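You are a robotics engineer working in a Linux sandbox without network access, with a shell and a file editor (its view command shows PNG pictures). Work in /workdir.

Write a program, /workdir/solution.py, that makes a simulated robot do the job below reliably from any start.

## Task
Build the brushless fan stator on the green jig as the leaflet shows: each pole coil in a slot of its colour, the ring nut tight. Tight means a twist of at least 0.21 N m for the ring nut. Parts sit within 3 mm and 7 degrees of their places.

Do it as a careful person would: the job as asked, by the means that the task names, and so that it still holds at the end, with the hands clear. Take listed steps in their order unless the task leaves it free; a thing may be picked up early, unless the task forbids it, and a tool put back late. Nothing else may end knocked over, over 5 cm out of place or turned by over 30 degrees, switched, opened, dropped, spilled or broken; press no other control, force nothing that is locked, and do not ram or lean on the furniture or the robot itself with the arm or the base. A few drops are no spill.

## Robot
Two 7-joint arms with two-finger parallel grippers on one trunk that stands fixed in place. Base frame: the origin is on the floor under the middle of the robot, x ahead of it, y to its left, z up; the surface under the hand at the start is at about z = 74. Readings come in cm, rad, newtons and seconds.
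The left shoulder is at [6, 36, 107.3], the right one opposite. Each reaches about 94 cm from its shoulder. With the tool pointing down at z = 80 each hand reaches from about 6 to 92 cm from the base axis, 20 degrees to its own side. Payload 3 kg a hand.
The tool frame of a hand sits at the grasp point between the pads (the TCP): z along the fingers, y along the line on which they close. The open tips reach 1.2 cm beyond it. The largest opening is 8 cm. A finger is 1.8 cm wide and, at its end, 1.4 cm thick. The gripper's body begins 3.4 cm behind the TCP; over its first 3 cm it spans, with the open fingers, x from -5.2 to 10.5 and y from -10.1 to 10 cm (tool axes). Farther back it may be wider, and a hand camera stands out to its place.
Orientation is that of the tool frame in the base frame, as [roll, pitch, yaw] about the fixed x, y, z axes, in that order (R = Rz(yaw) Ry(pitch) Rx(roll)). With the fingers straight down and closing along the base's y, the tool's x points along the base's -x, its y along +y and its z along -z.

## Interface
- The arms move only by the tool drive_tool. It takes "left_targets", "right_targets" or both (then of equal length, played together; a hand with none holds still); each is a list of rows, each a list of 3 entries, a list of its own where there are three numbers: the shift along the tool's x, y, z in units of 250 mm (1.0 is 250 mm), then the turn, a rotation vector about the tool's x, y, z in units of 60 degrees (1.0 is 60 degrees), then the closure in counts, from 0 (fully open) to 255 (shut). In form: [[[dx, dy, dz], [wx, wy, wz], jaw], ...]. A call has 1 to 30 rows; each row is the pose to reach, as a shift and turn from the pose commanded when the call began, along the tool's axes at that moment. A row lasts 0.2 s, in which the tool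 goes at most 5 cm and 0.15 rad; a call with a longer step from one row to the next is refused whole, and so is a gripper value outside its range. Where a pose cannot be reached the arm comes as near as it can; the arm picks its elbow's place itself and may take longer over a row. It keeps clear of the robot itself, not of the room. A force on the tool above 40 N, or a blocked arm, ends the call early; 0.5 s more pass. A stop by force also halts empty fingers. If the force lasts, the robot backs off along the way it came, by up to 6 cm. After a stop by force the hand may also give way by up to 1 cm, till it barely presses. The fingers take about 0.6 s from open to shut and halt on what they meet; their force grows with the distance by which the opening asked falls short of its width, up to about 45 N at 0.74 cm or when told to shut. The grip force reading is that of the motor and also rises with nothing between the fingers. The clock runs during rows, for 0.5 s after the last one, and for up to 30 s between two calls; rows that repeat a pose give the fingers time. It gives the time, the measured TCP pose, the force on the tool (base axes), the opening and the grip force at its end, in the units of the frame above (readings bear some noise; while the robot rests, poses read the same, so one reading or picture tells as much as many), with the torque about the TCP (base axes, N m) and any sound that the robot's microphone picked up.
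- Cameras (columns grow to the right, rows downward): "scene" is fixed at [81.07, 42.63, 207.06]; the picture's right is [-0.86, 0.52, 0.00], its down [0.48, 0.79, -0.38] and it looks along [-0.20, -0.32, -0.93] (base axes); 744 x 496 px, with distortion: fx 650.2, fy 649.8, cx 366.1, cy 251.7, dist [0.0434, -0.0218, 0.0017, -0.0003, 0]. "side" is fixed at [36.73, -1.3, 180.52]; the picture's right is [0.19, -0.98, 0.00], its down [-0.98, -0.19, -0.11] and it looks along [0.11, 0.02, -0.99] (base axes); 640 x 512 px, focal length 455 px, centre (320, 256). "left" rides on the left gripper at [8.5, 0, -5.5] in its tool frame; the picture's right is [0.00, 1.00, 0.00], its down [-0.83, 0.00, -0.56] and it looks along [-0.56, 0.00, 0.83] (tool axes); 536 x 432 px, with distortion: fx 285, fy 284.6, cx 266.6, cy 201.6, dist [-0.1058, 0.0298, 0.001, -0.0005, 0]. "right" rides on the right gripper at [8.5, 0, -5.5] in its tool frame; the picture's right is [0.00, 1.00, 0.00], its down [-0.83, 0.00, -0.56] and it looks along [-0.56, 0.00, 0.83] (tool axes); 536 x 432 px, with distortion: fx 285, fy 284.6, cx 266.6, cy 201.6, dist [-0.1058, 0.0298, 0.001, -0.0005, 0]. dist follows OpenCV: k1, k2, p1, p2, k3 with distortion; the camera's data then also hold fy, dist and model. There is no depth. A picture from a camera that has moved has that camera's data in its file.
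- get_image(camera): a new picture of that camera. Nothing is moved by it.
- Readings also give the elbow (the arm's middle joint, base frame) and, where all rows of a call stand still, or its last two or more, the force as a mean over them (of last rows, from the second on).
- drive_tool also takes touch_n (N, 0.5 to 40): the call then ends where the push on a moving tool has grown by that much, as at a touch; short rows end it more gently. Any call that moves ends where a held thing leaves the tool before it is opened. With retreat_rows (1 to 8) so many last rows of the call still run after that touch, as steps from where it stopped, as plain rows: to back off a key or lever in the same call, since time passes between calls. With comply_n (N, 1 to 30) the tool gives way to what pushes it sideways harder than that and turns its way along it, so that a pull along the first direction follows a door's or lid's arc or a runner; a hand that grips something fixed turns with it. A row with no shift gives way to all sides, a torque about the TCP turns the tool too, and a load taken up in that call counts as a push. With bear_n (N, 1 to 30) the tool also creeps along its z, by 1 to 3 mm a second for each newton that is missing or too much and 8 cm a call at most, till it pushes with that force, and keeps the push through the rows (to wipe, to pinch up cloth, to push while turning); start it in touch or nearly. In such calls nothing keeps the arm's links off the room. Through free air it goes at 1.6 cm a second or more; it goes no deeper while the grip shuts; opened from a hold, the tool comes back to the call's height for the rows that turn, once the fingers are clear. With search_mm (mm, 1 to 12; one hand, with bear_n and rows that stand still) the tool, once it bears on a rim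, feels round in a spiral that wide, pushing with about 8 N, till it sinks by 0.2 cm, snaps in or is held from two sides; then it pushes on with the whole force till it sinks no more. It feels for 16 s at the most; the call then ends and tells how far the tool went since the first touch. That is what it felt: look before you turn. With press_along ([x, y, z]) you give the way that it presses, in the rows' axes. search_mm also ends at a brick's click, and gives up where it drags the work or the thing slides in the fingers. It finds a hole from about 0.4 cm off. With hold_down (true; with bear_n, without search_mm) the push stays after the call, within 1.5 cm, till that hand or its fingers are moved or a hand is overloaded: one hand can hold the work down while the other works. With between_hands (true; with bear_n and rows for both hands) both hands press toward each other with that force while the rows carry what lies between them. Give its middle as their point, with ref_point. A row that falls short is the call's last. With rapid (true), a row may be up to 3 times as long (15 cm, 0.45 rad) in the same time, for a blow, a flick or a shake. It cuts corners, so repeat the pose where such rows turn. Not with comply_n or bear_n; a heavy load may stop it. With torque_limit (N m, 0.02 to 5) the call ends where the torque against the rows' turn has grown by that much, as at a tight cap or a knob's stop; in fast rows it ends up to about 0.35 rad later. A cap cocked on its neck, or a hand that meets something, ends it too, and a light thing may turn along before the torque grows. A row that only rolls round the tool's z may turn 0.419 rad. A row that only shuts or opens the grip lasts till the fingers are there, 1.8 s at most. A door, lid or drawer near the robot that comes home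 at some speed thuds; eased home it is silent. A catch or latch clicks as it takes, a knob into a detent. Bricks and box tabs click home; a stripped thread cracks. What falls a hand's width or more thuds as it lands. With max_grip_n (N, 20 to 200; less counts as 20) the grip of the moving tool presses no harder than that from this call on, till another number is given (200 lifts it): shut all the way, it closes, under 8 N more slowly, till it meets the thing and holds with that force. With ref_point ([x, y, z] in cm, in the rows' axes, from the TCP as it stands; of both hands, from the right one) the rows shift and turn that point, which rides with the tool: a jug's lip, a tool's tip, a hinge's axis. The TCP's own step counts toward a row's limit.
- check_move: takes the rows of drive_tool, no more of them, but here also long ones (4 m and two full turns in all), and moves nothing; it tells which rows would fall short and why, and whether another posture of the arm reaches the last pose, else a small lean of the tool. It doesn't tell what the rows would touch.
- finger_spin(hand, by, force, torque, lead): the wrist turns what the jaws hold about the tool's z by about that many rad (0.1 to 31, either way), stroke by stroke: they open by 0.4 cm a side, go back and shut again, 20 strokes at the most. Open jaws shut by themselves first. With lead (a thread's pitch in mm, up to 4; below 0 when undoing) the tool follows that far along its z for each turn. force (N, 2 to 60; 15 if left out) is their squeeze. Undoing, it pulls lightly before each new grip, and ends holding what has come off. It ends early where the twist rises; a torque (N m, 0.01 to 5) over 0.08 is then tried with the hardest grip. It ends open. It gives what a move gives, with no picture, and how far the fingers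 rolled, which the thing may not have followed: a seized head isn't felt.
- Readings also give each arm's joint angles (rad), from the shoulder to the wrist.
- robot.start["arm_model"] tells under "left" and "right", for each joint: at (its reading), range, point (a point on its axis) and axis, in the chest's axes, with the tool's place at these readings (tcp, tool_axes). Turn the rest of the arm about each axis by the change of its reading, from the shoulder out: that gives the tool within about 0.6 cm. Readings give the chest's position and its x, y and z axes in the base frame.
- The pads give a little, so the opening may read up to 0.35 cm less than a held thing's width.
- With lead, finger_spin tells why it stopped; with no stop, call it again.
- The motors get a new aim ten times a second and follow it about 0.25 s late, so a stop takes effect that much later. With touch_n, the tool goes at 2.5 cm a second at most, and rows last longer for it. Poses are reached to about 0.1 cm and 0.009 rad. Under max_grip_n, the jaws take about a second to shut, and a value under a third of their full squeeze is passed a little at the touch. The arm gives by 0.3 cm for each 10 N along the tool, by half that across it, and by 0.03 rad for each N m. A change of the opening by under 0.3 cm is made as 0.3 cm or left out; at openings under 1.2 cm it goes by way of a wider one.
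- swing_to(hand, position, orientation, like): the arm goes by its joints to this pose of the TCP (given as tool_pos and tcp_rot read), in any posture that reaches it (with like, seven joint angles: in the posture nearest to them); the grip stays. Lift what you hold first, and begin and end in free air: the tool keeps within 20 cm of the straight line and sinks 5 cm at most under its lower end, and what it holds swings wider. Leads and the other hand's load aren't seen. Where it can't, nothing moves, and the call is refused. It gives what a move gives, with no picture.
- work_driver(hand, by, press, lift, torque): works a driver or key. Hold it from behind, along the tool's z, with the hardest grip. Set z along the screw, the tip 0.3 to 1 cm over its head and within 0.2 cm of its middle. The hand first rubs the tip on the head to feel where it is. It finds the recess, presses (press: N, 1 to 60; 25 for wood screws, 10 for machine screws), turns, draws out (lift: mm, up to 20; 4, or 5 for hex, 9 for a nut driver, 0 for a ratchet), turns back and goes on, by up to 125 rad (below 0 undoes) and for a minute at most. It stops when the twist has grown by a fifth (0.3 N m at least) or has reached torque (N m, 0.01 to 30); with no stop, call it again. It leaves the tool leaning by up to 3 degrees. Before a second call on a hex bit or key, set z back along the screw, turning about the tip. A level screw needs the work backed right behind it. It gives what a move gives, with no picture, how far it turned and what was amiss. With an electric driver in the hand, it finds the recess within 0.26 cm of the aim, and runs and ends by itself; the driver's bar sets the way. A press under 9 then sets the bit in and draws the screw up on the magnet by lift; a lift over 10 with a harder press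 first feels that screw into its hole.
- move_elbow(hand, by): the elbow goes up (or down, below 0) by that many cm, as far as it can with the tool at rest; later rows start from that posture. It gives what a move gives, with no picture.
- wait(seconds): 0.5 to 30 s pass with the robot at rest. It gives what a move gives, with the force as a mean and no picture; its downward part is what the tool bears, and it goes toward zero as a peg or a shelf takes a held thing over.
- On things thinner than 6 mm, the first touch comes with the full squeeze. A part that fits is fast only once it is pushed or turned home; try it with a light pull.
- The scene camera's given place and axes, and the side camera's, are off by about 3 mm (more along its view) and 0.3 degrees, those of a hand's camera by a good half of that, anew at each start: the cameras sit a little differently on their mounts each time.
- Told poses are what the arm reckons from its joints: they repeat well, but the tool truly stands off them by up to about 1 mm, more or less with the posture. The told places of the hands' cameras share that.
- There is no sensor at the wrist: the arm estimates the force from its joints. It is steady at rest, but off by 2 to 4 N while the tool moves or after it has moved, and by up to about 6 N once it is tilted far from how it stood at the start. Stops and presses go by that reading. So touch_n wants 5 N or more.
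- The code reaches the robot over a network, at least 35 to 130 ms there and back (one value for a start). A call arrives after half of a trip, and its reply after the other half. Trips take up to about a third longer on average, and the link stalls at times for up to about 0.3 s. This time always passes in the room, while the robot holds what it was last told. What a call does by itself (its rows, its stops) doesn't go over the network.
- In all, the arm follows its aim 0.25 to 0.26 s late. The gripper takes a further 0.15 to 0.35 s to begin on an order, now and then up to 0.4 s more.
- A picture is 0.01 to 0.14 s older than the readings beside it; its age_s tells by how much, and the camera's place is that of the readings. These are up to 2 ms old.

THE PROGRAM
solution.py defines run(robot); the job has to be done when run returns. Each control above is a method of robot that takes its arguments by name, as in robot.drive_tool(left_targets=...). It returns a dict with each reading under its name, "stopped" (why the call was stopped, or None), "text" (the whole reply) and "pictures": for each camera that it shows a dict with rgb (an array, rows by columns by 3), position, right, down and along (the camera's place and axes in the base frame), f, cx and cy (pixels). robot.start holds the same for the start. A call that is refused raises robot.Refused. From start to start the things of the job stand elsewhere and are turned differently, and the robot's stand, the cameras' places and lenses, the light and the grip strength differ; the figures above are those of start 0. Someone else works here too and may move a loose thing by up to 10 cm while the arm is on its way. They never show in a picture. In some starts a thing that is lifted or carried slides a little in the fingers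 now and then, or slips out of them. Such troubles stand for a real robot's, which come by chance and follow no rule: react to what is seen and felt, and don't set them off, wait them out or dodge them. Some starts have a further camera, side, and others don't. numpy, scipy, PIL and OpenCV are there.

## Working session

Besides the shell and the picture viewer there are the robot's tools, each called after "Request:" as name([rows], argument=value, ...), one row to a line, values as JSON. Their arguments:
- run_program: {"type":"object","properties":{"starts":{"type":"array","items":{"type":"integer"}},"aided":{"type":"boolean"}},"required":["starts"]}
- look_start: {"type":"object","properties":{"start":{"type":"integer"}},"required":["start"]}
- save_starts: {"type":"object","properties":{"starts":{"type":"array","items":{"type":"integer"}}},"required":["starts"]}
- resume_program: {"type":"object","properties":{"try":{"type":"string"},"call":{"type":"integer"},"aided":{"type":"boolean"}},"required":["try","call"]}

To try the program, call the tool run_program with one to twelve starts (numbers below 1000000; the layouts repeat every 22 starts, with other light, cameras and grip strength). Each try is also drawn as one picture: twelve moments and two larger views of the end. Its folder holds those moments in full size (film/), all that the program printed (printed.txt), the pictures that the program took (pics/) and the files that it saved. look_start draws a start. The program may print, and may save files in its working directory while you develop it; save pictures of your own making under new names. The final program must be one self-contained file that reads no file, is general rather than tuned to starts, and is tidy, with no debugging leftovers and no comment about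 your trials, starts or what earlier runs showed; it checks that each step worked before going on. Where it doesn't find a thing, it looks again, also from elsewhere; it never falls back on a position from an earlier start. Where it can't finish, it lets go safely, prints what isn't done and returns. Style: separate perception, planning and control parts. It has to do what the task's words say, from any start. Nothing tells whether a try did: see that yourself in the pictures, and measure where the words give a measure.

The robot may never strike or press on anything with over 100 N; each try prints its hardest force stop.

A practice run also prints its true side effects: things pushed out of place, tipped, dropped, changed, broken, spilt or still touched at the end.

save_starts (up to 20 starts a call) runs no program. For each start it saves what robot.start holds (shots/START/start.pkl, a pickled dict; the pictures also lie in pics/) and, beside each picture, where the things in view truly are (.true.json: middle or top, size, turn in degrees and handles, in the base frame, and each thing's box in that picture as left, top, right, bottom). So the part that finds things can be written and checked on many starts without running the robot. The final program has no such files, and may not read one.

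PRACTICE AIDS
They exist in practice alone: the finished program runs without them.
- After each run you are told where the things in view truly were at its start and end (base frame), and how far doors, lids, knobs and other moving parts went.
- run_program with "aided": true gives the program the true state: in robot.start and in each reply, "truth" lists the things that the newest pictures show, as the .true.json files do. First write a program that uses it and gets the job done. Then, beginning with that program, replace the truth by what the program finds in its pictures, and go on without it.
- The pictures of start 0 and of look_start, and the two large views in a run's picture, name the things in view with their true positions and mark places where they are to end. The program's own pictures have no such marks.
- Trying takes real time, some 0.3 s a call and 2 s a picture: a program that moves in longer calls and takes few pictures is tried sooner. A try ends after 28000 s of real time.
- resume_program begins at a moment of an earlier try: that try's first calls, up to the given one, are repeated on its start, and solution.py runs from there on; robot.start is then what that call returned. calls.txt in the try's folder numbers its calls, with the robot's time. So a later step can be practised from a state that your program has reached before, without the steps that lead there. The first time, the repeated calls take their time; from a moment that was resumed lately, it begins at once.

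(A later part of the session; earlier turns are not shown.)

```bash
cd /workdir; mkdir -p my; python3 -c "
import cv2, numpy as np
ims=[cv2.imread(f'shots/{i}/pics/000_scene.png') for i in range(22)]
print([im.shape for im in ims])
for k in range(0,22,6):
    g=ims[k:k+6]
    g=[cv2.resize(x,(744,496)) for x in g]
    while len(g)<6: g.append(np.zeros_like(g[0]))
    cv2.imwrite(f'my/scenes{k}.png',np.vstack([np.hstack(g[0:2]),np.hstack(g[2:4]),np.hstack(g[4:6])]))
"
python3 - <<'E'
import json,pickle
for i in range(30):
    T={}
    d=pickle.load(open(f'/workdir/shots/{i}/start.pkl','rb'))
    best=[]
    for c in d['pictures']:
        t=json.load(open(f'/workdir/shots/{i}/pics/000_{c}.true.json'))['things']
        for x in t:
            key=(x['name'],tuple(x['centre']))
            T[key]=x
    print(i, list(d['pictures']), d['left_tool_pos'], d['right_tool_pos'], d['chest position'], d['pictures']['scene']['position'])
    for k,x in T.items():
        if 'size' in x: print('    ',x['name'],x['centre'],x['size'],x['yaw'],x['tilt'],x['foot_top_z'])
E
```

```text
[(496, 744, 3), (496, 744, 3), (496, 744, 3), (496, 744, 3), (496, 744, 3), (496, 744, 3), (496, 744, 3), (496, 744, 3), (496, 744, 3), (496, 744, 3), (496, 744, 3), (496, 744, 3), (496, 744, 3), (496, 744, 3), (496, 744, 3), (496, 744, 3), (496, 744, 3), (496, 744, 3), (496, 744, 3), (496, 744, 3), (496, 744, 3), (496, 744, 3)]
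0 ['scene', 'right', 'left', 'side'] [58.87, 26.36, 109.77] [49.53, -16.55, 103.6] [-0.01, -0.01, 107.3] [ 81.07  42.63 207.06]
     red pole coil [74.8, 12.0, 75.5] [4.0, 4.6, 3.0] 108.0 0 [74.0, 77.0]
     yellow pole coil [76.9, 29.1, 75.5] [4.0, 4.6, 3.0] 28.0 0 [74.0, 77.0]
     blue pole coil [65.3, 30.5, 75.5] [4.0, 4.6, 3.0] 133.0 0 [74.0, 77.0]
     red pole coil [50.8, -9.3, 75.5] [4.0, 4.6, 3.0] -148.0 0 [74.0, 77.0]
     yellow pole coil [79.6, 1.6, 75.5] [4.0, 4.6, 3.0] -179.0 0 [74.0, 77.0]
     blue pole coil [60.5, -18.0, 75.5] [4.0, 4.6, 3.0] 2.0 0 [74.0, 77.0]
     clamp disc [41.0, -18.3, 74.7] [5.8, 5.8, 1.4] -161.0 0 [74.0, 75.4]
     nylon spacer [58.1, 14.6, 74.6] [2.6, 2.5, 1.2] 26.0 0 [74.0, 75.2]
     driver board [73.7, -8.6, 74.7] [8.4, 8.4, 1.4] -143.0 0 [74.0, 75.4]
     ring nut [67.3, -18.2, 74.7] [3.0, 2.9, 1.5] 89.0 0 [74.0, 75.5]
     stator hub [65.7, 3.0, 80.0] [6.1, 6.1, 10.4] -90.0 0 [74.8, 85.2]
     top cover [61.9, -42.5, 76.0] [14.6, 14.8, 4.0] -90.0 0 [74.0, 78.0]
     rotor ring [76.7, -34.5, 74.8] [12.0, 12.0, 1.6] -90.0 0 [74.0, 75.6]
1 ['scene', 'right', 'left', 'side'] [49.39, 26.04, 101.82] [50.75, -22.56, 111.82] [0.01, 0.01, 107.31] [ 46.21 -14.   179.09]
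     red pole coil [79.0, 4.0, 75.5] [4.0, 4.6, 3.0] -135.0 0 [74.0, 77.0]
     yellow pole coil [44.5, 0.2, 75.5] [4.0, 4.6, 3.0] -25.0 0 [74.0, 77.0]
     blue pole coil [85.8, 18.9, 75.5] [4.0, 4.6, 3.0] 88.0 0 [74.0, 77.0]
     red pole coil [70.4, 16.5, 75.5] [4.0, 4.6, 3.0] -6.0 0 [74.0, 77.0]
     yellow pole coil [53.5, 17.8, 75.5] [4.0, 4.6, 3.0] 88.0 0 [74.0, 77.0]
     blue pole coil [54.6, -2.7, 75.5] [4.0, 4.6, 3.0] 157.0 0 [74.0, 77.0]
     clamp disc [58.6, 9.5, 74.7] [5.8, 5.8, 1.4] 108.0 0 [74.0, 75.4]
     nylon spacer [67.1, -37.6, 74.6] [2.6, 2.5, 1.2] -146.0 0 [74.0, 75.2]
     driver board [74.2, -27.0, 74.7] [8.4, 8.4, 1.4] 95.0 0 [74.0, 75.4]
     ring nut [62.7, -12.5, 74.7] [3.0, 2.9, 1.5] 75.0 0 [74.0, 75.5]
2 ['scene', 'right', 'left', 'side'] [48.04, 6.47, 102.89] [43.87, -44.72, 109.92] [0.0, 0.0, 107.31] [ 25.15 -13.79 176.  ]
     red pole coil [47.5, 5.4, 75.5] [4.0, 4.6, 3.0] 100.0 0 [74.0, 77.0]
     yellow pole coil [76.6, 4.2, 75.5] [4.0, 4.6, 3.0] -92.0 0 [74.0, 77.0]
     blue pole coil [49.5, -6.0, 75.5] [4.0, 4.6, 3.0] 63.0 0 [74.0, 77.0]
     red pole coil [48.7, -28.3, 75.5] [4.0, 4.6, 3.0] 47.0 0 [74.0, 77.0]
     yellow pole coil [73.1, -25.1, 75.5] [4.0, 4.6, 3.0] 100.0 0 [74.0, 77.0]
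     blue pole coil [60.0, -4.6, 75.5] [4.0, 4.6, 3.0] -110.0 0 [74.0, 77.0]
     clamp disc [53.9, -38.4, 74.7] [5.8, 5.8, 1.4] -41.0 0 [74.0, 75.4]
     nylon spacer [63.8, -34.8, 74.6] [2.6, 2.5, 1.2] 120.0 0 [74.0, 75.2]
     driver board [75.3, -37.6, 74.7] [8.4, 8.4, 1.4] 14.0 0 [74.0, 75.4]
     ring nut [63.7, -48.2, 74.7] [3.0, 2.9, 1.5] 119.0 0 [74.0, 75.5]
     stator hub [65.7, -17.0, 80.0] [6.1, 6.1, 10.4] -90.0 0 [74.8, 85.2]
3 ['scene', 'right', 'left', 'side'] [58.08, 21.65, 107.81] [55.83, -28.99, 112.36] [0.01, -0.01, 107.31] [ 42.24  -8.27 180.66]
     red pole coil [77.8, 8.8, 75.5] [4.0, 4.6, 3.0] 25.0 0 [74.0, 77.0]
     yellow pole coil [66.2, 17.2, 75.5] [4.0, 4.6, 3.0] 82.0 0 [74.0, 77.0]
     blue pole coil [75.0, -12.7, 75.5] [4.0, 4.6, 3.0] -31.0 0 [74.0, 77.0]
     red pole coil [43.7, 12.8, 75.5] [4.0, 4.6, 3.0] 28.0 0 [74.0, 77.0]
     yellow pole coil [77.1, 18.1, 75.5] [4.0, 4.6, 3.0] 9.0 0 [74.0, 77.0]
     blue pole coil [51.9, 3.4, 75.5] [4.0, 4.6, 3.0] 133.0 0 [74.0, 77.0]
     clamp disc [46.1, -26.6, 74.7] [5.8, 5.8, 1.4] -176.0 0 [74.0, 75.4]
     nylon spacer [57.1, -22.0, 74.6] [2.6, 2.5, 1.2] -138.0 0 [74.0, 75.2]
     driver board [74.2, -24.8, 74.7] [8.4, 8.4, 1.4] 120.0 0 [74.0, 75.4]
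     ring nut [49.9, -15.7, 74.7] [3.0, 2.9, 1.5] -32.0 0 [74.0, 75.5]
     stator hub [65.7, -2.0, 80.0] [6.1, 6.1, 10.4] -90.0 0 [74.8, 85.2]
     top cover [61.9, -47.5, 76.0] [14.6, 14.8, 4.0] -90.0 0 [74.0, 78.0]
     rotor ring [76.7, -39.5, 74.8] [12.0, 12.0, 1.6] -90.0 0 [74.0, 75.6]
4 ['scene', 'right', 'left', 'side'] [60.49, 18.46, 102.08] [61.52, -28.08, 108.71] [-0.0, 0.01, 107.3] [ 33.19  -0.83 173.3 ]
     red pole coil [59.8, 10.7, 75.5] [4.0, 4.6, 3.0] -148.0 0 [74.0, 77.0]
     yellow pole coil [55.2, -13.9, 75.5] [4.0, 4.6, 3.0] -126.0 0 [74.0, 77.0]
     blue pole coil [76.2, -11.1, 75.5] [4.0, 4.6, 3.0] 165.0 0 [74.0, 77.0]
     red pole coil [56.8, 19.3, 75.5] [4.0, 4.6, 3.0] 113.0 0 [74.0, 77.0]
     yellow pole coil [82.3, 14.8, 75.5] [4.0, 4.6, 3.0] 25.0 0 [74.0, 77.0]
     blue pole coil [49.2, 14.6, 75.5] [4.0, 4.6, 3.0] -60.0 0 [74.0, 77.0]
     clamp disc [64.3, -19.9, 74.7] [5.8, 5.8, 1.4] 71.0 0 [74.0, 75.4]
     nylon spacer [38.1, -22.4, 74.6] [2.6, 2.5, 1.2] 51.0 0 [74.0, 75.2]
     driver board [74.9, -26.8, 74.7] [8.4, 8.4, 1.4] 105.0 0 [74.0, 75.4]
     ring nut [55.0, -0.3, 74.7] [3.0, 2.9, 1.5] -173.0 0 [74.0, 75.5]
     stator hub [65.7, -7.0, 80.0] [6.1, 6.1, 10.4] -90.0 0 [74.8, 85.2]
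     rotor ring [76.7, -44.5, 74.8] [12.0, 12.0, 1.6] -90.0 0 [74.0, 75.6]
5 ['scene', 'right', 'left', 'side'] [55.83, 15.24, 111.4] [45.16, -25.24, 109.02] [0.02, 0.01, 107.29] [ 41.65 -14.89 176.61]
     red pole coil [68.4, -12.5, 75.5] [4.0, 4.6, 3.0] -77.0 0 [74.0, 77.0]
     yellow pole coil [70.8, 21.2, 75.5] [4.0, 4.6, 3.0] -19.0 0 [74.0, 77.0]
     blue pole coil [54.9, 15.3, 75.5] [4.0, 4.6, 3.0] 140.0 0 [74.0, 77.0]
     red pole coil [85.5, 0.7, 75.5] [4.0, 4.6, 3.0] -159.0 0 [74.0, 77.0]
     yellow pole coil [84.6, 24.1, 75.5] [4.0, 4.6, 3.0] 33.0 0 [74.0, 77.0]
     blue pole coil [60.7, 6.2, 75.5] [4.0, 4.6, 3.0] 141.0 0 [74.0, 77.0]
     clamp disc [52.7, -22.5, 74.7] [5.8, 5.8, 1.4] -131.0 0 [74.0, 75.4]
     nylon spacer [71.8, 8.1, 74.6] [2.6, 2.5, 1.2] -110.0 0 [74.0, 75.2]
     driver board [80.4, -23.7, 74.7] [8.4, 8.4, 1.4] 80.0 0 [74.0, 75.4]
     ring nut [70.3, -28.4, 74.7] [3.0, 2.9, 1.5] -175.0 0 [74.0, 75.5]
     stator hub [75.7, -2.0, 80.0] [6.1, 6.1, 10.4] -90.0 0 [74.8, 85.2]
6 ['scene', 'right', 'left', 'side'] [66.41, 14.66, 110.45] [49.65, -35.11, 107.8] [-0.02, 0.01, 107.3] [ 61.23 -21.87 179.56]
     red pole coil [63.9, -23.9, 75.5] [4.0, 4.6, 3.0] -18.0 0 [74.0, 77.0]
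     yellow pole coil [76.0, -20.4, 75.5] [4.0, 4.6, 3.0] 157.0 0 [74.0, 77.0]
     blue pole coil [71.8, 3.3, 75.5] [4.0, 4.6, 3.0] 129.0 0 [74.0, 77.0]
     red pole coil [79.7, 1.5, 75.5] [4.0, 4.6, 3.0] 77.0 0 [74.0, 77.0]
     yellow pole coil [83.2, 15.6, 75.5] [4.0, 4.6, 3.0] 62.0 0 [74.0, 77.0]
     blue pole coil [46.7, 6.0, 75.5] [4.0, 4.6, 3.0] 128.0 0 [74.0, 77.0]
     clamp disc [55.6, -36.3, 74.7] [5.8, 5.8, 1.4] 3.0 0 [74.0, 75.4]
     nylon spacer [64.4, 1.4, 74.6] [2.6, 2.5, 1.2] -6.0 0 [74.0, 75.2]
     driver board [69.0, -36.6, 74.7] [8.4, 8.4, 1.4] -111.0 0 [74.0, 75.4]
     ring nut [54.0, -24.7, 74.7] [3.0, 2.9, 1.5] -44.0 0 [74.0, 75.5]
     stator hub [65.7, -12.0, 80.0] [6.1, 6.1, 10.4] -90.0 0 [74.8, 85.2]
     top cover [61.9, -57.5, 76.0] [14.6, 14.8, 4.0] -90.0 0 [74.0, 78.0]
7 ['scene', 'right', 'left', 'side'] [60.84, 10.52, 105.71] [53.23, -34.77, 109.35] [0.02, 0.01, 107.3] [ 49.4    1.93 177.28]
     red pole coil [53.9, -1.0, 75.5] [4.0, 4.6, 3.0] 150.0 0 [74.0, 77.0]
     yellow pole coil [82.3, 0.7, 75.5] [4.0, 4.6, 3.0] 1.0 0 [74.0, 77.0]
     blue pole coil [66.2, -5.0, 75.5] [4.0, 4.6, 3.0] 169.0 0 [74.0, 77.0]
     red pole coil [74.3, 14.9, 75.5] [4.0, 4.6, 3.0] -31.0 0 [74.0, 77.0]
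     yellow pole coil [58.5, -11.8, 75.5] [4.0, 4.6, 3.0] -107.0 0 [74.0, 77.0]
     blue pole coil [85.0, -27.1, 75.5] [4.0, 4.6, 3.0] 28.0 0 [74.0, 77.0]
     clamp disc [55.9, -21.6, 74.7] [5.8, 5.8, 1.4] 33.0 0 [74.0, 75.4]
     nylon spacer [82.4, -35.1, 74.6] [2.6, 2.5, 1.2] 158.0 0 [74.0, 75.2]
     driver board [51.8, -43.2, 74.7] [8.4, 8.4, 1.4] 99.0 0 [74.0, 75.4]
     ring nut [70.4, -33.3, 74.7] [3.0, 2.9, 1.5] -177.0 0 [74.0, 75.5]
     stator hub [75.7, -17.0, 80.0] [6.1, 6.1, 10.4] -90.0 0 [74.8, 85.2]
8 ['scene', 'right', 'left', 'side'] [49.92, 35.21, 107.16] [62.79, -14.31, 105.71] [-0.02, 0.0, 107.3] [ 42.89  22.76 178.59]
     red pole coil [66.3, 35.7, 75.5] [4.0, 4.6, 3.0] 3.0 0 [74.0, 77.0]
     yellow pole coil [46.2, 18.9, 75.5] [4.0, 4.6, 3.0] -40.0 0 [74.0, 77.0]
     blue pole coil [79.4, 20.6, 75.5] [4.0, 4.6, 3.0] -61.0 0 [74.0, 77.0]
     red pole coil [57.4, 26.7, 75.5] [4.0, 4.6, 3.0] 141.0 0 [74.0, 77.0]
     yellow pole coil [60.7, 19.1, 75.5] [4.0, 4.6, 3.0] 128.0 0 [74.0, 77.0]
     blue pole coil [53.3, 10.3, 75.5] [4.0, 4.6, 3.0] -168.0 0 [74.0, 77.0]
     clamp disc [50.1, -3.7, 74.7] [5.8, 5.8, 1.4] 8.0 0 [74.0, 75.4]
     nylon spacer [56.6, -8.6, 74.6] [2.6, 2.5, 1.2] 2.0 0 [74.0, 75.2]
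     driver board [72.7, -14.8, 74.7] [8.4, 8.4, 1.4] 7.0 0 [74.0, 75.4]
     ring nut [62.2, -15.6, 74.7] [3.0, 2.9, 1.5] -70.0 0 [74.0, 75.5]
     stator hub [65.7, 3.0, 80.0] [6.1, 6.1, 10.4] -90.0 0 [74.8, 85.2]
     rotor ring [76.7, -34.5, 74.8] [12.0, 12.0, 1.6] -90.0 0 [74.0, 75.6]
9 ['scene', 'right', 'left', 'side'] [57.98, 19.41, 107.26] [60.06, -33.0, 112.69] [0.01, 0.01, 107.29] [ 36.37  -8.79 173.82]
     red pole coil [72.3, 8.7, 75.5] [4.0, 4.6, 3.0] 71.0 0 [74.0, 77.0]
     yellow pole coil [68.7, 20.0, 75.5] [4.0, 4.6, 3.0] 111.0 0 [74.0, 77.0]
     blue pole coil [80.5, 3.0, 75.5] [4.0, 4.6, 3.0] 71.0 0 [74.0, 77.0]
     red pole coil [78.2, -16.9, 75.5] [4.0, 4.6, 3.0] 45.0 0 [74.0, 77.0]
     yellow pole coil [76.1, -4.8, 75.5] [4.0, 4.6, 3.0] -141.0 0 [74.0, 77.0]
     blue pole coil [47.6, -7.4, 75.5] [4.0, 4.6, 3.0] -66.0 0 [74.0, 77.0]
     clamp disc [59.2, 9.6, 74.7] [5.8, 5.8, 1.4] 157.0 0 [74.0, 75.4]
     nylon spacer [61.7, -41.1, 74.6] [2.6, 2.5, 1.2] -16.0 0 [74.0, 75.2]
     driver board [70.1, -33.2, 74.7] [8.4, 8.4, 1.4] 105.0 0 [74.0, 75.4]
     ring nut [58.2, -21.0, 74.7] [3.0, 2.9, 1.5] -16.0 0 [74.0, 75.5]
     stator hub [65.7, -12.0, 80.0] [6.1, 6.1, 10.4] -90.0 0 [74.8, 85.2]
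10 ['scene', 'right', 'left', 'side'] [60.57, 22.49, 102.3] [60.3, -20.65, 104.76] [0.01, -0.0, 107.32] [ 59.23  12.9  172.95]
     red pole coil [74.2, 19.0, 75.5] [4.0, 4.6, 3.0] 172.0 0 [74.0, 77.0]
     yellow pole coil [68.7, -14.4, 75.5] [4.0, 4.6, 3.0] 92.0 0 [74.0, 77.0]
     blue pole coil [78.9, 12.1, 75.5] [4.0, 4.6, 3.0] 15.0 0 [74.0, 77.0]
     red pole coil [85.5, -11.7, 75.5] [4.0, 4.6, 3.0] 163.0 0 [74.0, 77.0]
     yellow pole coil [71.0, 11.5, 75.5] [4.0, 4.6, 3.0] 100.0 0 [74.0, 77.0]
     blue pole coil [73.6, 26.1, 75.5] [4.0, 4.6, 3.0] -170.0 0 [74.0, 77.0]
     clamp disc [76.3, -22.8, 74.7] [5.8, 5.8, 1.4] 44.0 0 [74.0, 75.4]
     nylon spacer [54.3, -25.2, 74.6] [2.6, 2.5, 1.2] -78.0 0 [74.0, 75.2]
     driver board [56.0, -8.3, 74.7] [8.4, 8.4, 1.4] 82.0 0 [74.0, 75.4]
     ring nut [67.1, -28.1, 74.7] [3.0, 2.9, 1.5] -97.0 0 [74.0, 75.5]
     stator hub [75.7, -2.0, 80.0] [6.1, 6.1, 10.4] -90.0 0 [74.8, 85.2]
     top cover [71.9, -47.5, 76.0] [14.6, 14.8, 4.0] -90.0 0 [74.0, 78.0]
11 ['scene', 'right', 'left', 'side'] [62.02, 17.11, 102.17] [51.89, -36.24, 110.52] [-0.01, -0.01, 107.3] [ 39.16 -17.12 181.95]
     red pole coil [43.3, -6.2, 75.5] [4.0, 4.6, 3.0] 55.0 0 [74.0, 77.0]
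     yellow pole coil [71.1, 1.0, 75.5] [4.0, 4.6, 3.0] 150.0 0 [74.0, 77.0]
     blue pole coil [61.1, -11.8, 75.5] [4.0, 4.6, 3.0] -129.0 0 [74.0, 77.0]
     red pole coil [78.2, 11.3, 75.5] [4.0, 4.6, 3.0] -44.0 0 [74.0, 77.0]
     yellow pole coil [65.3, 15.1, 75.5] [4.0, 4.6, 3.0] -150.0 0 [74.0, 77.0]
     blue pole coil [79.3, -8.5, 75.5] [4.0, 4.6, 3.0] -170.0 0 [74.0, 77.0]
     clamp disc [69.0, -37.7, 74.7] [5.8, 5.8, 1.4] 167.0 0 [74.0, 75.4]
     nylon spacer [77.5, -33.2, 74.6] [2.6, 2.5, 1.2] -10.0 0 [74.0, 75.2]
     driver board [58.5, -27.3, 74.7] [8.4, 8.4, 1.4] 75.0 0 [74.0, 75.4]
     ring nut [70.3, -26.8, 74.7] [3.0, 2.9, 1.5] -104.0 0 [74.0, 75.5]
12 ['scene', 'right', 'left', 'side'] [65.59, 19.26, 112.36] [45.47, -26.26, 105.98] [-0.0, 0.01, 107.29] [ 40.72  -5.37 182.72]
     red pole coil [77.3, -4.5, 75.5] [4.0, 4.6, 3.0] 57.0 0 [74.0, 77.0]
     yellow pole coil [59.2, -26.5, 75.5] [4.0, 4.6, 3.0] 1.0 0 [74.0, 77.0]
     blue pole coil [68.5, 18.4, 75.5] [4.0, 4.6, 3.0] -117.0 0 [74.0, 77.0]
     red pole coil [66.6, -28.2, 75.5] [4.0, 4.6, 3.0] -175.0 0 [74.0, 77.0]
     yellow pole coil [39.2, -4.3, 75.5] [4.0, 4.6, 3.0] -169.0 0 [74.0, 77.0]
     blue pole coil [48.2, 3.6, 75.5] [4.0, 4.6, 3.0] 15.0 0 [74.0, 77.0]
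     clamp disc [50.2, -10.5, 74.7] [5.8, 5.8, 1.4] 132.0 0 [74.0, 75.4]
     nylon spacer [56.7, -19.2, 74.6] [2.6, 2.5, 1.2] 30.0 0 [74.0, 75.2]
     driver board [75.9, -23.6, 74.7] [8.4, 8.4, 1.4] 168.0 0 [74.0, 75.4]
     ring nut [78.1, -14.1, 74.7] [3.0, 2.9, 1.5] 80.0 0 [74.0, 75.5]
     stator hub [65.7, -12.0, 80.0] [6.1, 6.1, 10.4] -90.0 0 [74.8, 85.2]
13 ['scene', 'right', 'left', 'side'] [68.34, 5.0, 107.22] [53.75, -43.23, 110.33] [0.01, -0.01, 107.31] [ 58.53 -16.41 179.02]
     red pole coil [68.4, -2.1, 75.5] [4.0, 4.6, 3.0] -53.0 0 [74.0, 77.0]
     yellow pole coil [47.2, 5.2, 75.5] [4.0, 4.6, 3.0] 26.0 0 [74.0, 77.0]
     blue pole coil [70.2, -28.3, 75.5] [4.0, 4.6, 3.0] -59.0 0 [74.0, 77.0]
     red pole coil [45.5, -8.2, 75.5] [4.0, 4.6, 3.0] -101.0 0 [74.0, 77.0]
     yellow pole coil [52.7, -16.4, 75.5] [4.0, 4.6, 3.0] 124.0 0 [74.0, 77.0]
     blue pole coil [42.5, -23.1, 75.5] [4.0, 4.6, 3.0] 22.0 0 [74.0, 77.0]
     clamp disc [61.3, -32.3, 74.7] [5.8, 5.8, 1.4] -12.0 0 [74.0, 75.4]
     nylon spacer [55.4, -51.9, 74.6] [2.6, 2.5, 1.2] -108.0 0 [74.0, 75.2]
     driver board [76.4, -40.6, 74.7] [8.4, 8.4, 1.4] 139.0 0 [74.0, 75.4]
     ring nut [79.0, -24.4, 74.7] [3.0, 2.9, 1.5] -173.0 0 [74.0, 75.5]
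     stator hub [65.7, -17.0, 80.0] [6.1, 6.1, 10.4] -90.0 0 [74.8, 85.2]
     top cover [61.9, -62.5, 76.0] [14.6, 14.8, 4.0] -90.0 0 [74.0, 78.0]
     rotor ring [76.7, -54.5, 74.8] [12.0, 12.0, 1.6] -90.0 0 [74.0, 75.6]
14 ['scene', 'right', 'left', 'side'] [51.15, 11.05, 103.54] [57.63, -29.57, 103.31] [-0.01, -0.0, 107.3] [ 86.41 -15.75 167.4 ]
     red pole coil [59.9, -20.8, 75.5] [4.0, 4.6, 3.0] 18.0 0 [74.0, 77.0]
     yellow pole coil [61.6, 22.2, 75.5] [4.0, 4.6, 3.0] 36.0 0 [74.0, 77.0]
     blue pole coil [69.0, -21.5, 75.5] [4.0, 4.6, 3.0] 139.0 0 [74.0, 77.0]
     red pole coil [47.0, 18.3, 75.5] [4.0, 4.6, 3.0] 170.0 0 [74.0, 77.0]
     yellow pole coil [66.2, 13.8, 75.5] [4.0, 4.6, 3.0] 140.0 0 [74.0, 77.0]
     blue pole coil [60.8, 4.6, 75.5] [4.0, 4.6, 3.0] 29.0 0 [74.0, 77.0]
     clamp disc [70.1, 5.6, 74.7] [5.8, 5.8, 1.4] -7.0 0 [74.0, 75.4]
     nylon spacer [49.8, -24.4, 74.6] [2.6, 2.5, 1.2] 124.0 0 [74.0, 75.2]
     driver board [46.4, -12.9, 74.7] [8.4, 8.4, 1.4] -169.0 0 [74.0, 75.4]
< truncated lines 189-200 >
...-6.7, 74.7] [5.8, 5.8, 1.4] 39.0 0 [74.0, 75.4]
     nylon spacer [47.1, -21.4, 74.6] [2.6, 2.5, 1.2] 147.0 0 [74.0, 75.2]
     driver board [72.2, -17.9, 74.7] [8.4, 8.4, 1.4] -23.0 0 [74.0, 75.4]
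     ring nut [52.7, -26.4, 74.7] [3.0, 2.9, 1.5] -27.0 0 [74.0, 75.5]
     stator hub [65.7, -2.0, 80.0] [6.1, 6.1, 10.4] -90.0 0 [74.8, 85.2]
16 ['scene', 'right', 'left', 'side'] [40.55, 6.39, 106.28] [40.61, -37.46, 104.18] [-0.03, 0.01, 107.3] [ 29.05 -16.27 177.19]
     red pole coil [77.7, -25.8, 75.5] [4.0, 4.6, 3.0] 91.0 0 [74.0, 77.0]
     yellow pole coil [47.7, -19.7, 75.5] [4.0, 4.6, 3.0] 32.0 0 [74.0, 77.0]
     blue pole coil [60.5, -7.7, 75.5] [4.0, 4.6, 3.0] 4.0 0 [74.0, 77.0]
     red pole coil [70.1, 4.3, 75.5] [4.0, 4.6, 3.0] 161.0 0 [74.0, 77.0]
     yellow pole coil [51.2, 9.5, 75.5] [4.0, 4.6, 3.0] 150.0 0 [74.0, 77.0]
     blue pole coil [51.2, -4.8, 75.5] [4.0, 4.6, 3.0] 177.0 0 [74.0, 77.0]
     clamp disc [50.9, -41.2, 74.7] [5.8, 5.8, 1.4] -107.0 0 [74.0, 75.4]
     nylon spacer [66.3, -27.6, 74.6] [2.6, 2.5, 1.2] -75.0 0 [74.0, 75.2]
     driver board [74.5, -38.2, 74.7] [8.4, 8.4, 1.4] 164.0 0 [74.0, 75.4]
     ring nut [71.2, -6.3, 74.7] [3.0, 2.9, 1.5] -142.0 0 [74.0, 75.5]
     stator hub [65.7, -17.0, 80.0] [6.1, 6.1, 10.4] -90.0 0 [74.8, 85.2]
     top cover [61.9, -62.5, 76.0] [14.6, 14.8, 4.0] -90.0 0 [74.0, 78.0]
17 ['scene', 'right', 'left', 'side'] [58.55, 11.46, 105.69] [43.92, -35.95, 103.79] [0.0, -0.02, 107.31] [ 40.7  -30.47 179.33]
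     red pole coil [53.2, 9.8, 75.5] [4.0, 4.6, 3.0] -111.0 0 [74.0, 77.0]
     yellow pole coil [46.2, -5.7, 75.5] [4.0, 4.6, 3.0] 95.0 0 [74.0, 77.0]
     blue pole coil [64.4, 1.2, 75.5] [4.0, 4.6, 3.0] 63.0 0 [74.0, 77.0]
     red pole coil [54.7, -24.8, 75.5] [4.0, 4.6, 3.0] 22.0 0 [74.0, 77.0]
     yellow pole coil [71.5, 11.0, 75.5] [4.0, 4.6, 3.0] -5.0 0 [74.0, 77.0]
     blue pole coil [89.4, 6.3, 75.5] [4.0, 4.6, 3.0] -97.0 0 [74.0, 77.0]
     clamp disc [57.8, -48.5, 74.7] [5.8, 5.8, 1.4] 99.0 0 [74.0, 75.4]
     nylon spacer [65.6, -28.2, 74.6] [2.6, 2.5, 1.2] -100.0 0 [74.0, 75.2]
     driver board [65.0, -37.8, 74.7] [8.4, 8.4, 1.4] -164.0 0 [74.0, 75.4]
     ring nut [52.7, -12.3, 74.7] [3.0, 2.9, 1.5] -115.0 0 [74.0, 75.5]
     stator hub [65.7, -17.0, 80.0] [6.1, 6.1, 10.4] -90.0 0 [74.8, 85.2]
     top cover [61.9, -62.5, 76.0] [14.6, 14.8, 4.0] -90.0 0 [74.0, 78.0]
18 ['scene', 'right', 'left', 'side'] [59.97, 18.27, 108.25] [51.66, -24.71, 106.15] [-0.01, 0.0, 107.3] [ 49.96   9.23 174.96]
     red pole coil [85.2, -7.6, 75.5] [4.0, 4.6, 3.0] 119.0 0 [74.0, 77.0]
     yellow pole coil [53.3, -21.3, 75.5] [4.0, 4.6, 3.0] -95.0 0 [74.0, 77.0]
     blue pole coil [59.6, 14.3, 75.5] [4.0, 4.6, 3.0] -147.0 0 [74.0, 77.0]
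     red pole coil [77.6, -4.3, 75.5] [4.0, 4.6, 3.0] 34.0 0 [74.0, 77.0]
     yellow pole coil [77.5, 15.2, 75.5] [4.0, 4.6, 3.0] 37.0 0 [74.0, 77.0]
     blue pole coil [85.6, 5.7, 75.5] [4.0, 4.6, 3.0] -22.0 0 [74.0, 77.0]
     clamp disc [70.1, -27.3, 74.7] [5.8, 5.8, 1.4] -22.0 0 [74.0, 75.4]
     nylon spacer [57.7, -29.4, 74.6] [2.6, 2.5, 1.2] -114.0 0 [74.0, 75.2]
     driver board [81.9, -22.7, 74.7] [8.4, 8.4, 1.4] 101.0 0 [74.0, 75.4]
     ring nut [69.8, -1.4, 74.7] [3.0, 2.9, 1.5] 17.0 0 [74.0, 75.5]
     stator hub [70.7, -12.0, 80.0] [6.1, 6.1, 10.4] -90.0 0 [74.8, 85.2]
19 ['scene', 'right', 'left', 'side'] [63.62, 27.83, 111.64] [61.99, -25.82, 102.68] [-0.01, -0.02, 107.29] [ 19.13  -4.38 173.42]
     red pole coil [76.0, 12.8, 75.5] [4.0, 4.6, 3.0] -89.0 0 [74.0, 77.0]
     yellow pole coil [55.3, 12.4, 75.5] [4.0, 4.6, 3.0] 119.0 0 [74.0, 77.0]
     blue pole coil [72.6, 22.5, 75.5] [4.0, 4.6, 3.0] 176.0 0 [74.0, 77.0]
     red pole coil [65.1, 16.7, 75.5] [4.0, 4.6, 3.0] -141.0 0 [74.0, 77.0]
     yellow pole coil [43.1, 12.1, 75.5] [4.0, 4.6, 3.0] 120.0 0 [74.0, 77.0]
     blue pole coil [54.8, 25.3, 75.5] [4.0, 4.6, 3.0] 33.0 0 [74.0, 77.0]
     clamp disc [61.6, -13.3, 74.7] [5.8, 5.8, 1.4] -149.0 0 [74.0, 75.4]
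     nylon spacer [68.9, -6.3, 74.6] [2.6, 2.5, 1.2] 11.0 0 [74.0, 75.2]
     driver board [77.5, -8.5, 74.7] [8.4, 8.4, 1.4] -166.0 0 [74.0, 75.4]
     ring nut [75.6, -21.7, 74.7] [3.0, 2.9, 1.5] -13.0 0 [74.0, 75.5]
     top cover [61.9, -42.5, 76.0] [14.6, 14.8, 4.0] -90.0 0 [74.0, 78.0]
     rotor ring [76.7, -34.5, 74.8] [12.0, 12.0, 1.6] -90.0 0 [74.0, 75.6]
     stator hub [65.7, 3.0, 80.0] [6.1, 6.1, 10.4] -90.0 0 [74.8, 85.2]
     wound fan stator [76.7, -50.5, 82.5] [9.2, 9.2, 15.0] -90.0 0 [75.0, 90.0]
     wooden stator ring [76.7, -50.5, 75.0] [8.4, 8.4, 2.0] -90.0 0 [74.0, 76.0]
20 ['scene', 'right', 'left', 'side'] [56.25, 24.29, 108.65] [58.92, -27.44, 107.16] [0.02, 0.02, 107.3] [ 23.31  -6.67 173.64]
     red pole coil [51.0, -8.9, 75.5] [4.0, 4.6, 3.0] -124.0 0 [74.0, 77.0]
     yellow pole coil [67.6, 6.6, 75.5] [4.0, 4.6, 3.0] -6.0 0 [74.0, 77.0]
     blue pole coil [66.5, 24.2, 75.5] [4.0, 4.6, 3.0] 1.0 0 [74.0, 77.0]
     red pole coil [61.3, 8.3, 75.5] [4.0, 4.6, 3.0] -90.0 0 [74.0, 77.0]
     yellow pole coil [71.8, 15.5, 75.5] [4.0, 4.6, 3.0] -111.0 0 [74.0, 77.0]
     blue pole coil [50.7, 12.8, 75.5] [4.0, 4.6, 3.0] -163.0 0 [74.0, 77.0]
     clamp disc [80.2, 10.2, 74.7] [5.8, 5.8, 1.4] -14.0 0 [74.0, 75.4]
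     nylon spacer [57.2, -26.2, 74.6] [2.6, 2.5, 1.2] -6.0 0 [74.0, 75.2]
     driver board [79.4, -20.9, 74.7] [8.4, 8.4, 1.4] -106.0 0 [74.0, 75.4]
     ring nut [80.4, -9.0, 74.7] [3.0, 2.9, 1.5] -72.0 0 [74.0, 75.5]
     top cover [66.9, -47.5, 76.0] [14.6, 14.8, 4.0] -90.0 0 [74.0, 78.0]
     stator hub [70.7, -2.0, 80.0] [6.1, 6.1, 10.4] -90.0 0 [74.8, 85.2]
     rotor ring [81.7, -39.5, 74.8] [12.0, 12.0, 1.6] -90.0 0 [74.0, 75.6]
21 ['scene', 'right', 'left', 'side'] [58.82, 26.19, 111.98] [48.19, -19.65, 106.17] [0.0, 0.01, 107.29] [ 47.97 -13.34 176.28]
     red pole coil [75.0, 8.7, 75.5] [4.0, 4.6, 3.0] -55.0 0 [74.0, 77.0]
     yellow pole coil [59.3, 14.5, 75.5] [4.0, 4.6, 3.0] 80.0 0 [74.0, 77.0]
     blue pole coil [65.2, 2.6, 75.5] [4.0, 4.6, 3.0] 124.0 0 [74.0, 77.0]
     red pole coil [64.9, -16.0, 75.5] [4.0, 4.6, 3.0] 42.0 0 [74.0, 77.0]
     yellow pole coil [66.7, 18.5, 75.5] [4.0, 4.6, 3.0] 137.0 0 [74.0, 77.0]
     blue pole coil [57.3, -2.9, 75.5] [4.0, 4.6, 3.0] 162.0 0 [74.0, 77.0]
     clamp disc [70.5, -26.7, 74.7] [5.8, 5.8, 1.4] -72.0 0 [74.0, 75.4]
     nylon spacer [68.4, -40.7, 74.6] [2.6, 2.5, 1.2] 22.0 0 [74.0, 75.2]
     driver board [82.6, -27.1, 74.7] [8.4, 8.4, 1.4] 51.0 0 [74.0, 75.4]
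     ring nut [62.6, -30.2, 74.7] [3.0, 2.9, 1.5] 170.0 0 [74.0, 75.5]
     stator hub [75.7, -7.0, 80.0] [6.1, 6.1, 10.4] -90.0 0 [74.8, 85.2]
22 ['scene', 'right', 'left', 'side'] [60.67, 25.52, 108.67] [59.54, -17.58, 105.27] [0.0, 0.0, 107.3] [ 78.4    4.93 177.22]
     red pole coil [74.8, 12.0, 75.5] [4.0, 4.6, 3.0] 108.0 0 [74.0, 77.0]
     yellow pole coil [76.9, 29.0, 75.5] [4.0, 4.6, 3.0] 28.0 0 [74.0, 77.0]
     blue pole coil [65.3, 30.5, 75.5] [4.0, 4.6, 3.0] 133.0 0 [74.0, 77.0]
     red pole coil [50.8, -9.3, 75.5] [4.0, 4.6, 3.0] -148.0 0 [74.0, 77.0]
     yellow pole coil [79.6, 1.6, 75.5] [4.0, 4.6, 3.0] -179.0 0 [74.0, 77.0]
     blue pole coil [60.5, -18.0, 75.5] [4.0, 4.6, 3.0] 2.0 0 [74.0, 77.0]
     clamp disc [41.0, -18.3, 74.7] [5.8, 5.8, 1.4] -161.0 0 [74.0, 75.4]
     nylon spacer [58.1, 14.5, 74.6] [2.6, 2.5, 1.2] 26.0 0 [74.0, 75.2]
     driver board [73.7, -8.6, 74.7] [8.4, 8.4, 1.4] -143.0 0 [74.0, 75.4]
     ring nut [67.3, -18.2, 74.7] [3.0, 2.9, 1.5] 89.0 0 [74.0, 75.5]
     stator hub [65.7, 3.0, 80.0] [6.1, 6.1, 10.4] -90.0 0 [74.8, 85.2]
     top cover [61.9, -42.5, 76.0] [14.6, 14.8, 4.0] -90.0 0 [74.0, 78.0]
     rotor ring [76.7, -34.5, 74.8] [12.0, 12.0, 1.6] -90.0 0 [74.0, 75.6]
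23 ['scene', 'right', 'left', 'side'] [49.21, 17.56, 102.45] [56.2, -19.63, 111.57] [-0.01, -0.0, 107.3] [ 61.84   1.01 181.19]
     red pole coil [79.0, 4.0, 75.5] [4.0, 4.6, 3.0] -135.0 0 [74.0, 77.0]
     yellow pole coil [44.5, 0.2, 75.5] [4.0, 4.6, 3.0] -25.0 0 [74.0, 77.0]
     blue pole coil [85.8, 18.9, 75.5] [4.0, 4.6, 3.0] 88.0 0 [74.0, 77.0]
     red pole coil [70.4, 16.5, 75.5] [4.0, 4.6, 3.0] -6.0 0 [74.0, 77.0]
     yellow pole coil [53.5, 17.8, 75.5] [4.0, 4.6, 3.0] 88.0 0 [74.0, 77.0]
     blue pole coil [54.6, -2.7, 75.5] [4.0, 4.6, 3.0] 157.0 0 [74.0, 77.0]
     clamp disc [58.6, 9.5, 74.7] [5.8, 5.8, 1.4] 108.0 0 [74.0, 75.4]
     nylon spacer [67.1, -37.6, 74.6] [2.6, 2.5, 1.2] -146.0 0 [74.0, 75.2]
     driver board [74.2, -27.0, 74.7] [8.4, 8.4, 1.4] 95.0 0 [74.0, 75.4]
     ring nut [62.7, -12.5, 74.7] [3.0, 2.9, 1.5] 75.0 0 [74.0, 75.5]
     stator hub [70.7, -7.0, 80.0] [6.1, 6.1, 10.4] -90.0 0 [74.8, 85.2]
24 ['scene', 'right', 'left', 'side'] [60.17, 11.33, 104.19] [46.76, -40.18, 111.53] [-0.01, -0.01, 107.3] [ 41.8  -24.51 178.94]
     red pole coil [47.5, 5.4, 75.5] [4.0, 4.6, 3.0] 100.0 0 [74.0, 77.0]
     yellow pole coil [76.6, 4.2, 75.5] [4.0, 4.6, 3.0] -92.0 0 [74.0, 77.0]
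     blue pole coil [49.5, -6.0, 75.5] [4.0, 4.6, 3.0] 63.0 0 [74.0, 77.0]
     red pole coil [48.7, -28.3, 75.5] [4.0, 4.6, 3.0] 47.0 0 [74.0, 77.0]
     yellow pole coil [73.1, -25.1, 75.5] [4.0, 4.6, 3.0] 100.0 0 [74.0, 77.0]
     blue pole coil [60.0, -4.6, 75.5] [4.0, 4.6, 3.0] -110.0 0 [74.0, 77.0]
     clamp disc [53.9, -38.4, 74.7] [5.8, 5.8, 1.4] -41.0 0 [74.0, 75.4]
     nylon spacer [63.8, -34.8, 74.6] [2.6, 2.5, 1.2] 120.0 0 [74.0, 75.2]
     driver board [75.3, -37.6, 74.7] [8.4, 8.4, 1.4] 14.0 0 [74.0, 75.4]
     ring nut [63.7, -48.2, 74.7] [3.0, 2.9, 1.5] 119.0 0 [74.0, 75.5]
     stator hub [65.7, -17.0, 80.0] [6.1, 6.1, 10.4] -90.0 0 [74.8, 85.2]
25 ['scene', 'right', 'left', 'side'] [58.75, 17.63, 110.58] [58.98, -32.61, 108.67] [0.0, -0.0, 107.28] [ 23.34  -8.04 175.33]
     red pole coil [77.8, 8.8, 75.5] [4.0, 4.6, 3.0] 25.0 0 [74.0, 77.0]
     yellow pole coil [66.2, 17.2, 75.5] [4.0, 4.6, 3.0] 82.0 0 [74.0, 77.0]
     blue pole coil [75.0, -12.8, 75.5] [4.0, 4.6, 3.0] -31.0 0 [74.0, 77.0]
     red pole coil [43.7, 12.8, 75.5] [4.0, 4.6, 3.0] 28.0 0 [74.0, 77.0]
     yellow pole coil [77.1, 18.1, 75.5] [4.0, 4.6, 3.0] 9.0 0 [74.0, 77.0]
     blue pole coil [51.9, 3.4, 75.5] [4.0, 4.6, 3.0] 133.0 0 [74.0, 77.0]
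     clamp disc [46.0, -26.6, 74.7] [5.8, 5.8, 1.4] -176.0 0 [74.0, 75.4]
     nylon spacer [57.1, -22.0, 74.6] [2.6, 2.5, 1.2] -138.0 0 [74.0, 75.2]
     driver board [74.2, -24.8, 74.7] [8.4, 8.4, 1.4] 120.0 0 [74.0, 75.4]
     ring nut [49.9, -15.7, 74.7] [3.0, 2.9, 1.5] -32.0 0 [74.0, 75.5]
     top cover [61.9, -47.5, 76.0] [14.6, 14.8, 4.0] -90.0 0 [74.0, 78.0]
     stator hub [65.7, -2.0, 80.0] [6.1, 6.1, 10.4] -90.0 0 [74.8, 85.2]
     rotor ring [76.7, -39.5, 74.8] [12.0, 12.0, 1.6] -90.0 0 [74.0, 75.6]
     wound fan stator [76.7, -55.5, 82.5] [9.2, 9.2, 15.0] -90.0 0 [75.0, 90.0]
26 ['scene', 'right', 'left', 'side'] [58.16, 19.77, 106.2] [57.65, -25.63, 101.89] [0.01, -0.01, 107.3] [ 41.2   -2.97 175.64]
     red pole coil [59.8, 10.7, 75.5] [4.0, 4.6, 3.0] -148.0 0 [74.0, 77.0]
     yellow pole coil [55.2, -14.0, 75.5] [4.0, 4.6, 3.0] -126.0 0 [74.0, 77.0]
     blue pole coil [76.2, -11.2, 75.5] [4.0, 4.6, 3.0] 165.0 0 [74.0, 77.0]
     red pole coil [56.8, 19.3, 75.5] [4.0, 4.6, 3.0] 113.0 0 [74.0, 77.0]
     yellow pole coil [82.3, 14.8, 75.5] [4.0, 4.6, 3.0] 25.0 0 [74.0, 77.0]
     blue pole coil [49.2, 14.6, 75.5] [4.0, 4.6, 3.0] -60.0 0 [74.0, 77.0]
     clamp disc [64.2, -19.9, 74.7] [5.8, 5.8, 1.4] 71.0 0 [74.0, 75.4]
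     nylon spacer [38.1, -22.4, 74.6] [2.6, 2.5, 1.2] 51.0 0 [74.0, 75.2]
     driver board [74.9, -26.9, 74.7] [8.4, 8.4, 1.4] 105.0 0 [74.0, 75.4]
     ring nut [55.0, -0.3, 74.7] [3.0, 2.9, 1.5] -173.0 0 [74.0, 75.5]
     stator hub [65.7, -7.0, 80.0] [6.1, 6.1, 10.4] -90.0 0 [74.8, 85.2]
     top cover [61.9, -52.5, 76.0] [14.6, 14.8, 4.0] -90.0 0 [74.0, 78.0]
     rotor ring [76.7, -44.5, 74.8] [12.0, 12.0, 1.6] -90.0 0 [74.0, 75.6]
27 ['scene', 'right', 'left', 'side'] [58.62, 20.57, 110.34] [52.54, -26.52, 103.72] [0.02, -0.02, 107.31] [ 49.13   4.78 178.88]
     red pole coil [68.4, -12.5, 75.5] [4.0, 4.6, 3.0] -77.0 0 [74.0, 77.0]
     yellow pole coil [70.8, 21.2, 75.5] [4.0, 4.6, 3.0] -19.0 0 [74.0, 77.0]
     blue pole coil [54.9, 15.3, 75.5] [4.0, 4.6, 3.0] 140.0 0 [74.0, 77.0]
     red pole coil [85.5, 0.7, 75.5] [4.0, 4.6, 3.0] -159.0 0 [74.0, 77.0]
     yellow pole coil [84.6, 24.1, 75.5] [4.0, 4.6, 3.0] 33.0 0 [74.0, 77.0]
     blue pole coil [60.7, 6.2, 75.5] [4.0, 4.6, 3.0] 141.0 0 [74.0, 77.0]
     clamp disc [52.7, -22.5, 74.7] [5.8, 5.8, 1.4] -131.0 0 [74.0, 75.4]
     nylon spacer [71.8, 8.2, 74.6] [2.6, 2.5, 1.2] -110.0 0 [74.0, 75.2]
     driver board [80.4, -23.7, 74.7] [8.4, 8.4, 1.4] 80.0 0 [74.0, 75.4]
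     ring nut [70.3, -28.4, 74.7] [3.0, 2.9, 1.5] -175.0 0 [74.0, 75.5]
     top cover [71.9, -47.5, 76.0] [14.6, 14.8, 4.0] -90.0 0 [74.0, 78.0]
     stator hub [75.7, -2.0, 80.0] [6.1, 6.1, 10.4] -90.0 0 [74.8, 85.2]
28 ['scene', 'right', 'left', 'side'] [64.56, 16.69, 106.27] [57.06, -34.85, 103.38] [0.0, -0.0, 107.29] [ 40.21   1.33 177.24]
     red pole coil [63.9, -23.9, 75.5] [4.0, 4.6, 3.0] -18.0 0 [74.0, 77.0]
     yellow pole coil [76.0, -20.4, 75.5] [4.0, 4.6, 3.0] 157.0 0 [74.0, 77.0]
     blue pole coil [71.8, 3.3, 75.5] [4.0, 4.6, 3.0] 129.0 0 [74.0, 77.0]
     red pole coil [79.7, 1.5, 75.5] [4.0, 4.6, 3.0] 77.0 0 [74.0, 77.0]
     yellow pole coil [83.2, 15.5, 75.5] [4.0, 4.6, 3.0] 62.0 0 [74.0, 77.0]
     blue pole coil [46.7, 6.0, 75.5] [4.0, 4.6, 3.0] 128.0 0 [74.0, 77.0]
     clamp disc [55.6, -36.3, 74.7] [5.8, 5.8, 1.4] 3.0 0 [74.0, 75.4]
     nylon spacer [64.4, 1.4, 74.6] [2.6, 2.5, 1.2] -6.0 0 [74.0, 75.2]
     driver board [69.0, -36.6, 74.7] [8.4, 8.4, 1.4] -111.0 0 [74.0, 75.4]
     ring nut [54.0, -24.7, 74.7] [3.0, 2.9, 1.5] -44.0 0 [74.0, 75.5]
     stator hub [65.7, -12.0, 80.0] [6.1, 6.1, 10.4] -90.0 0 [74.8, 85.2]
     top cover [61.9, -57.5, 76.0] [14.6, 14.8, 4.0] -90.0 0 [74.0, 78.0]
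     rotor ring [76.7, -49.5, 74.8] [12.0, 12.0, 1.6] -90.0 0 [74.0, 75.6]
29 ['scene', 'right', 'left', 'side'] [64.26, 14.72, 108.54] [45.65, -33.17, 105.72] [0.0, 0.01, 107.3] [ 53.11 -32.8  177.6 ]
     red pole coil [53.9, -1.0, 75.5] [4.0, 4.6, 3.0] 150.0 0 [74.0, 77.0]
     yellow pole coil [82.3, 0.7, 75.5] [4.0, 4.6, 3.0] 1.0 0 [74.0, 77.0]
     blue pole coil [66.2, -5.0, 75.5] [4.0, 4.6, 3.0] 169.0 0 [74.0, 77.0]
     red pole coil [74.3, 14.9, 75.5] [4.0, 4.6, 3.0] -31.0 0 [74.0, 77.0]
     yellow pole coil [58.5, -11.8, 75.5] [4.0, 4.6, 3.0] -107.0 0 [74.0, 77.0]
     blue pole coil [85.0, -27.1, 75.5] [4.0, 4.6, 3.0] 28.0 0 [74.0, 77.0]
     clamp disc [55.9, -21.6, 74.7] [5.8, 5.8, 1.4] 33.0 0 [74.0, 75.4]
     nylon spacer [82.4, -35.1, 74.6] [2.6, 2.5, 1.2] 158.0 0 [74.0, 75.2]
     driver board [51.8, -43.2, 74.7] [8.4, 8.4, 1.4] 99.0 0 [74.0, 75.4]
     ring nut [70.4, -33.3, 74.7] [3.0, 2.9, 1.5] -177.0 0 [74.0, 75.5]
```

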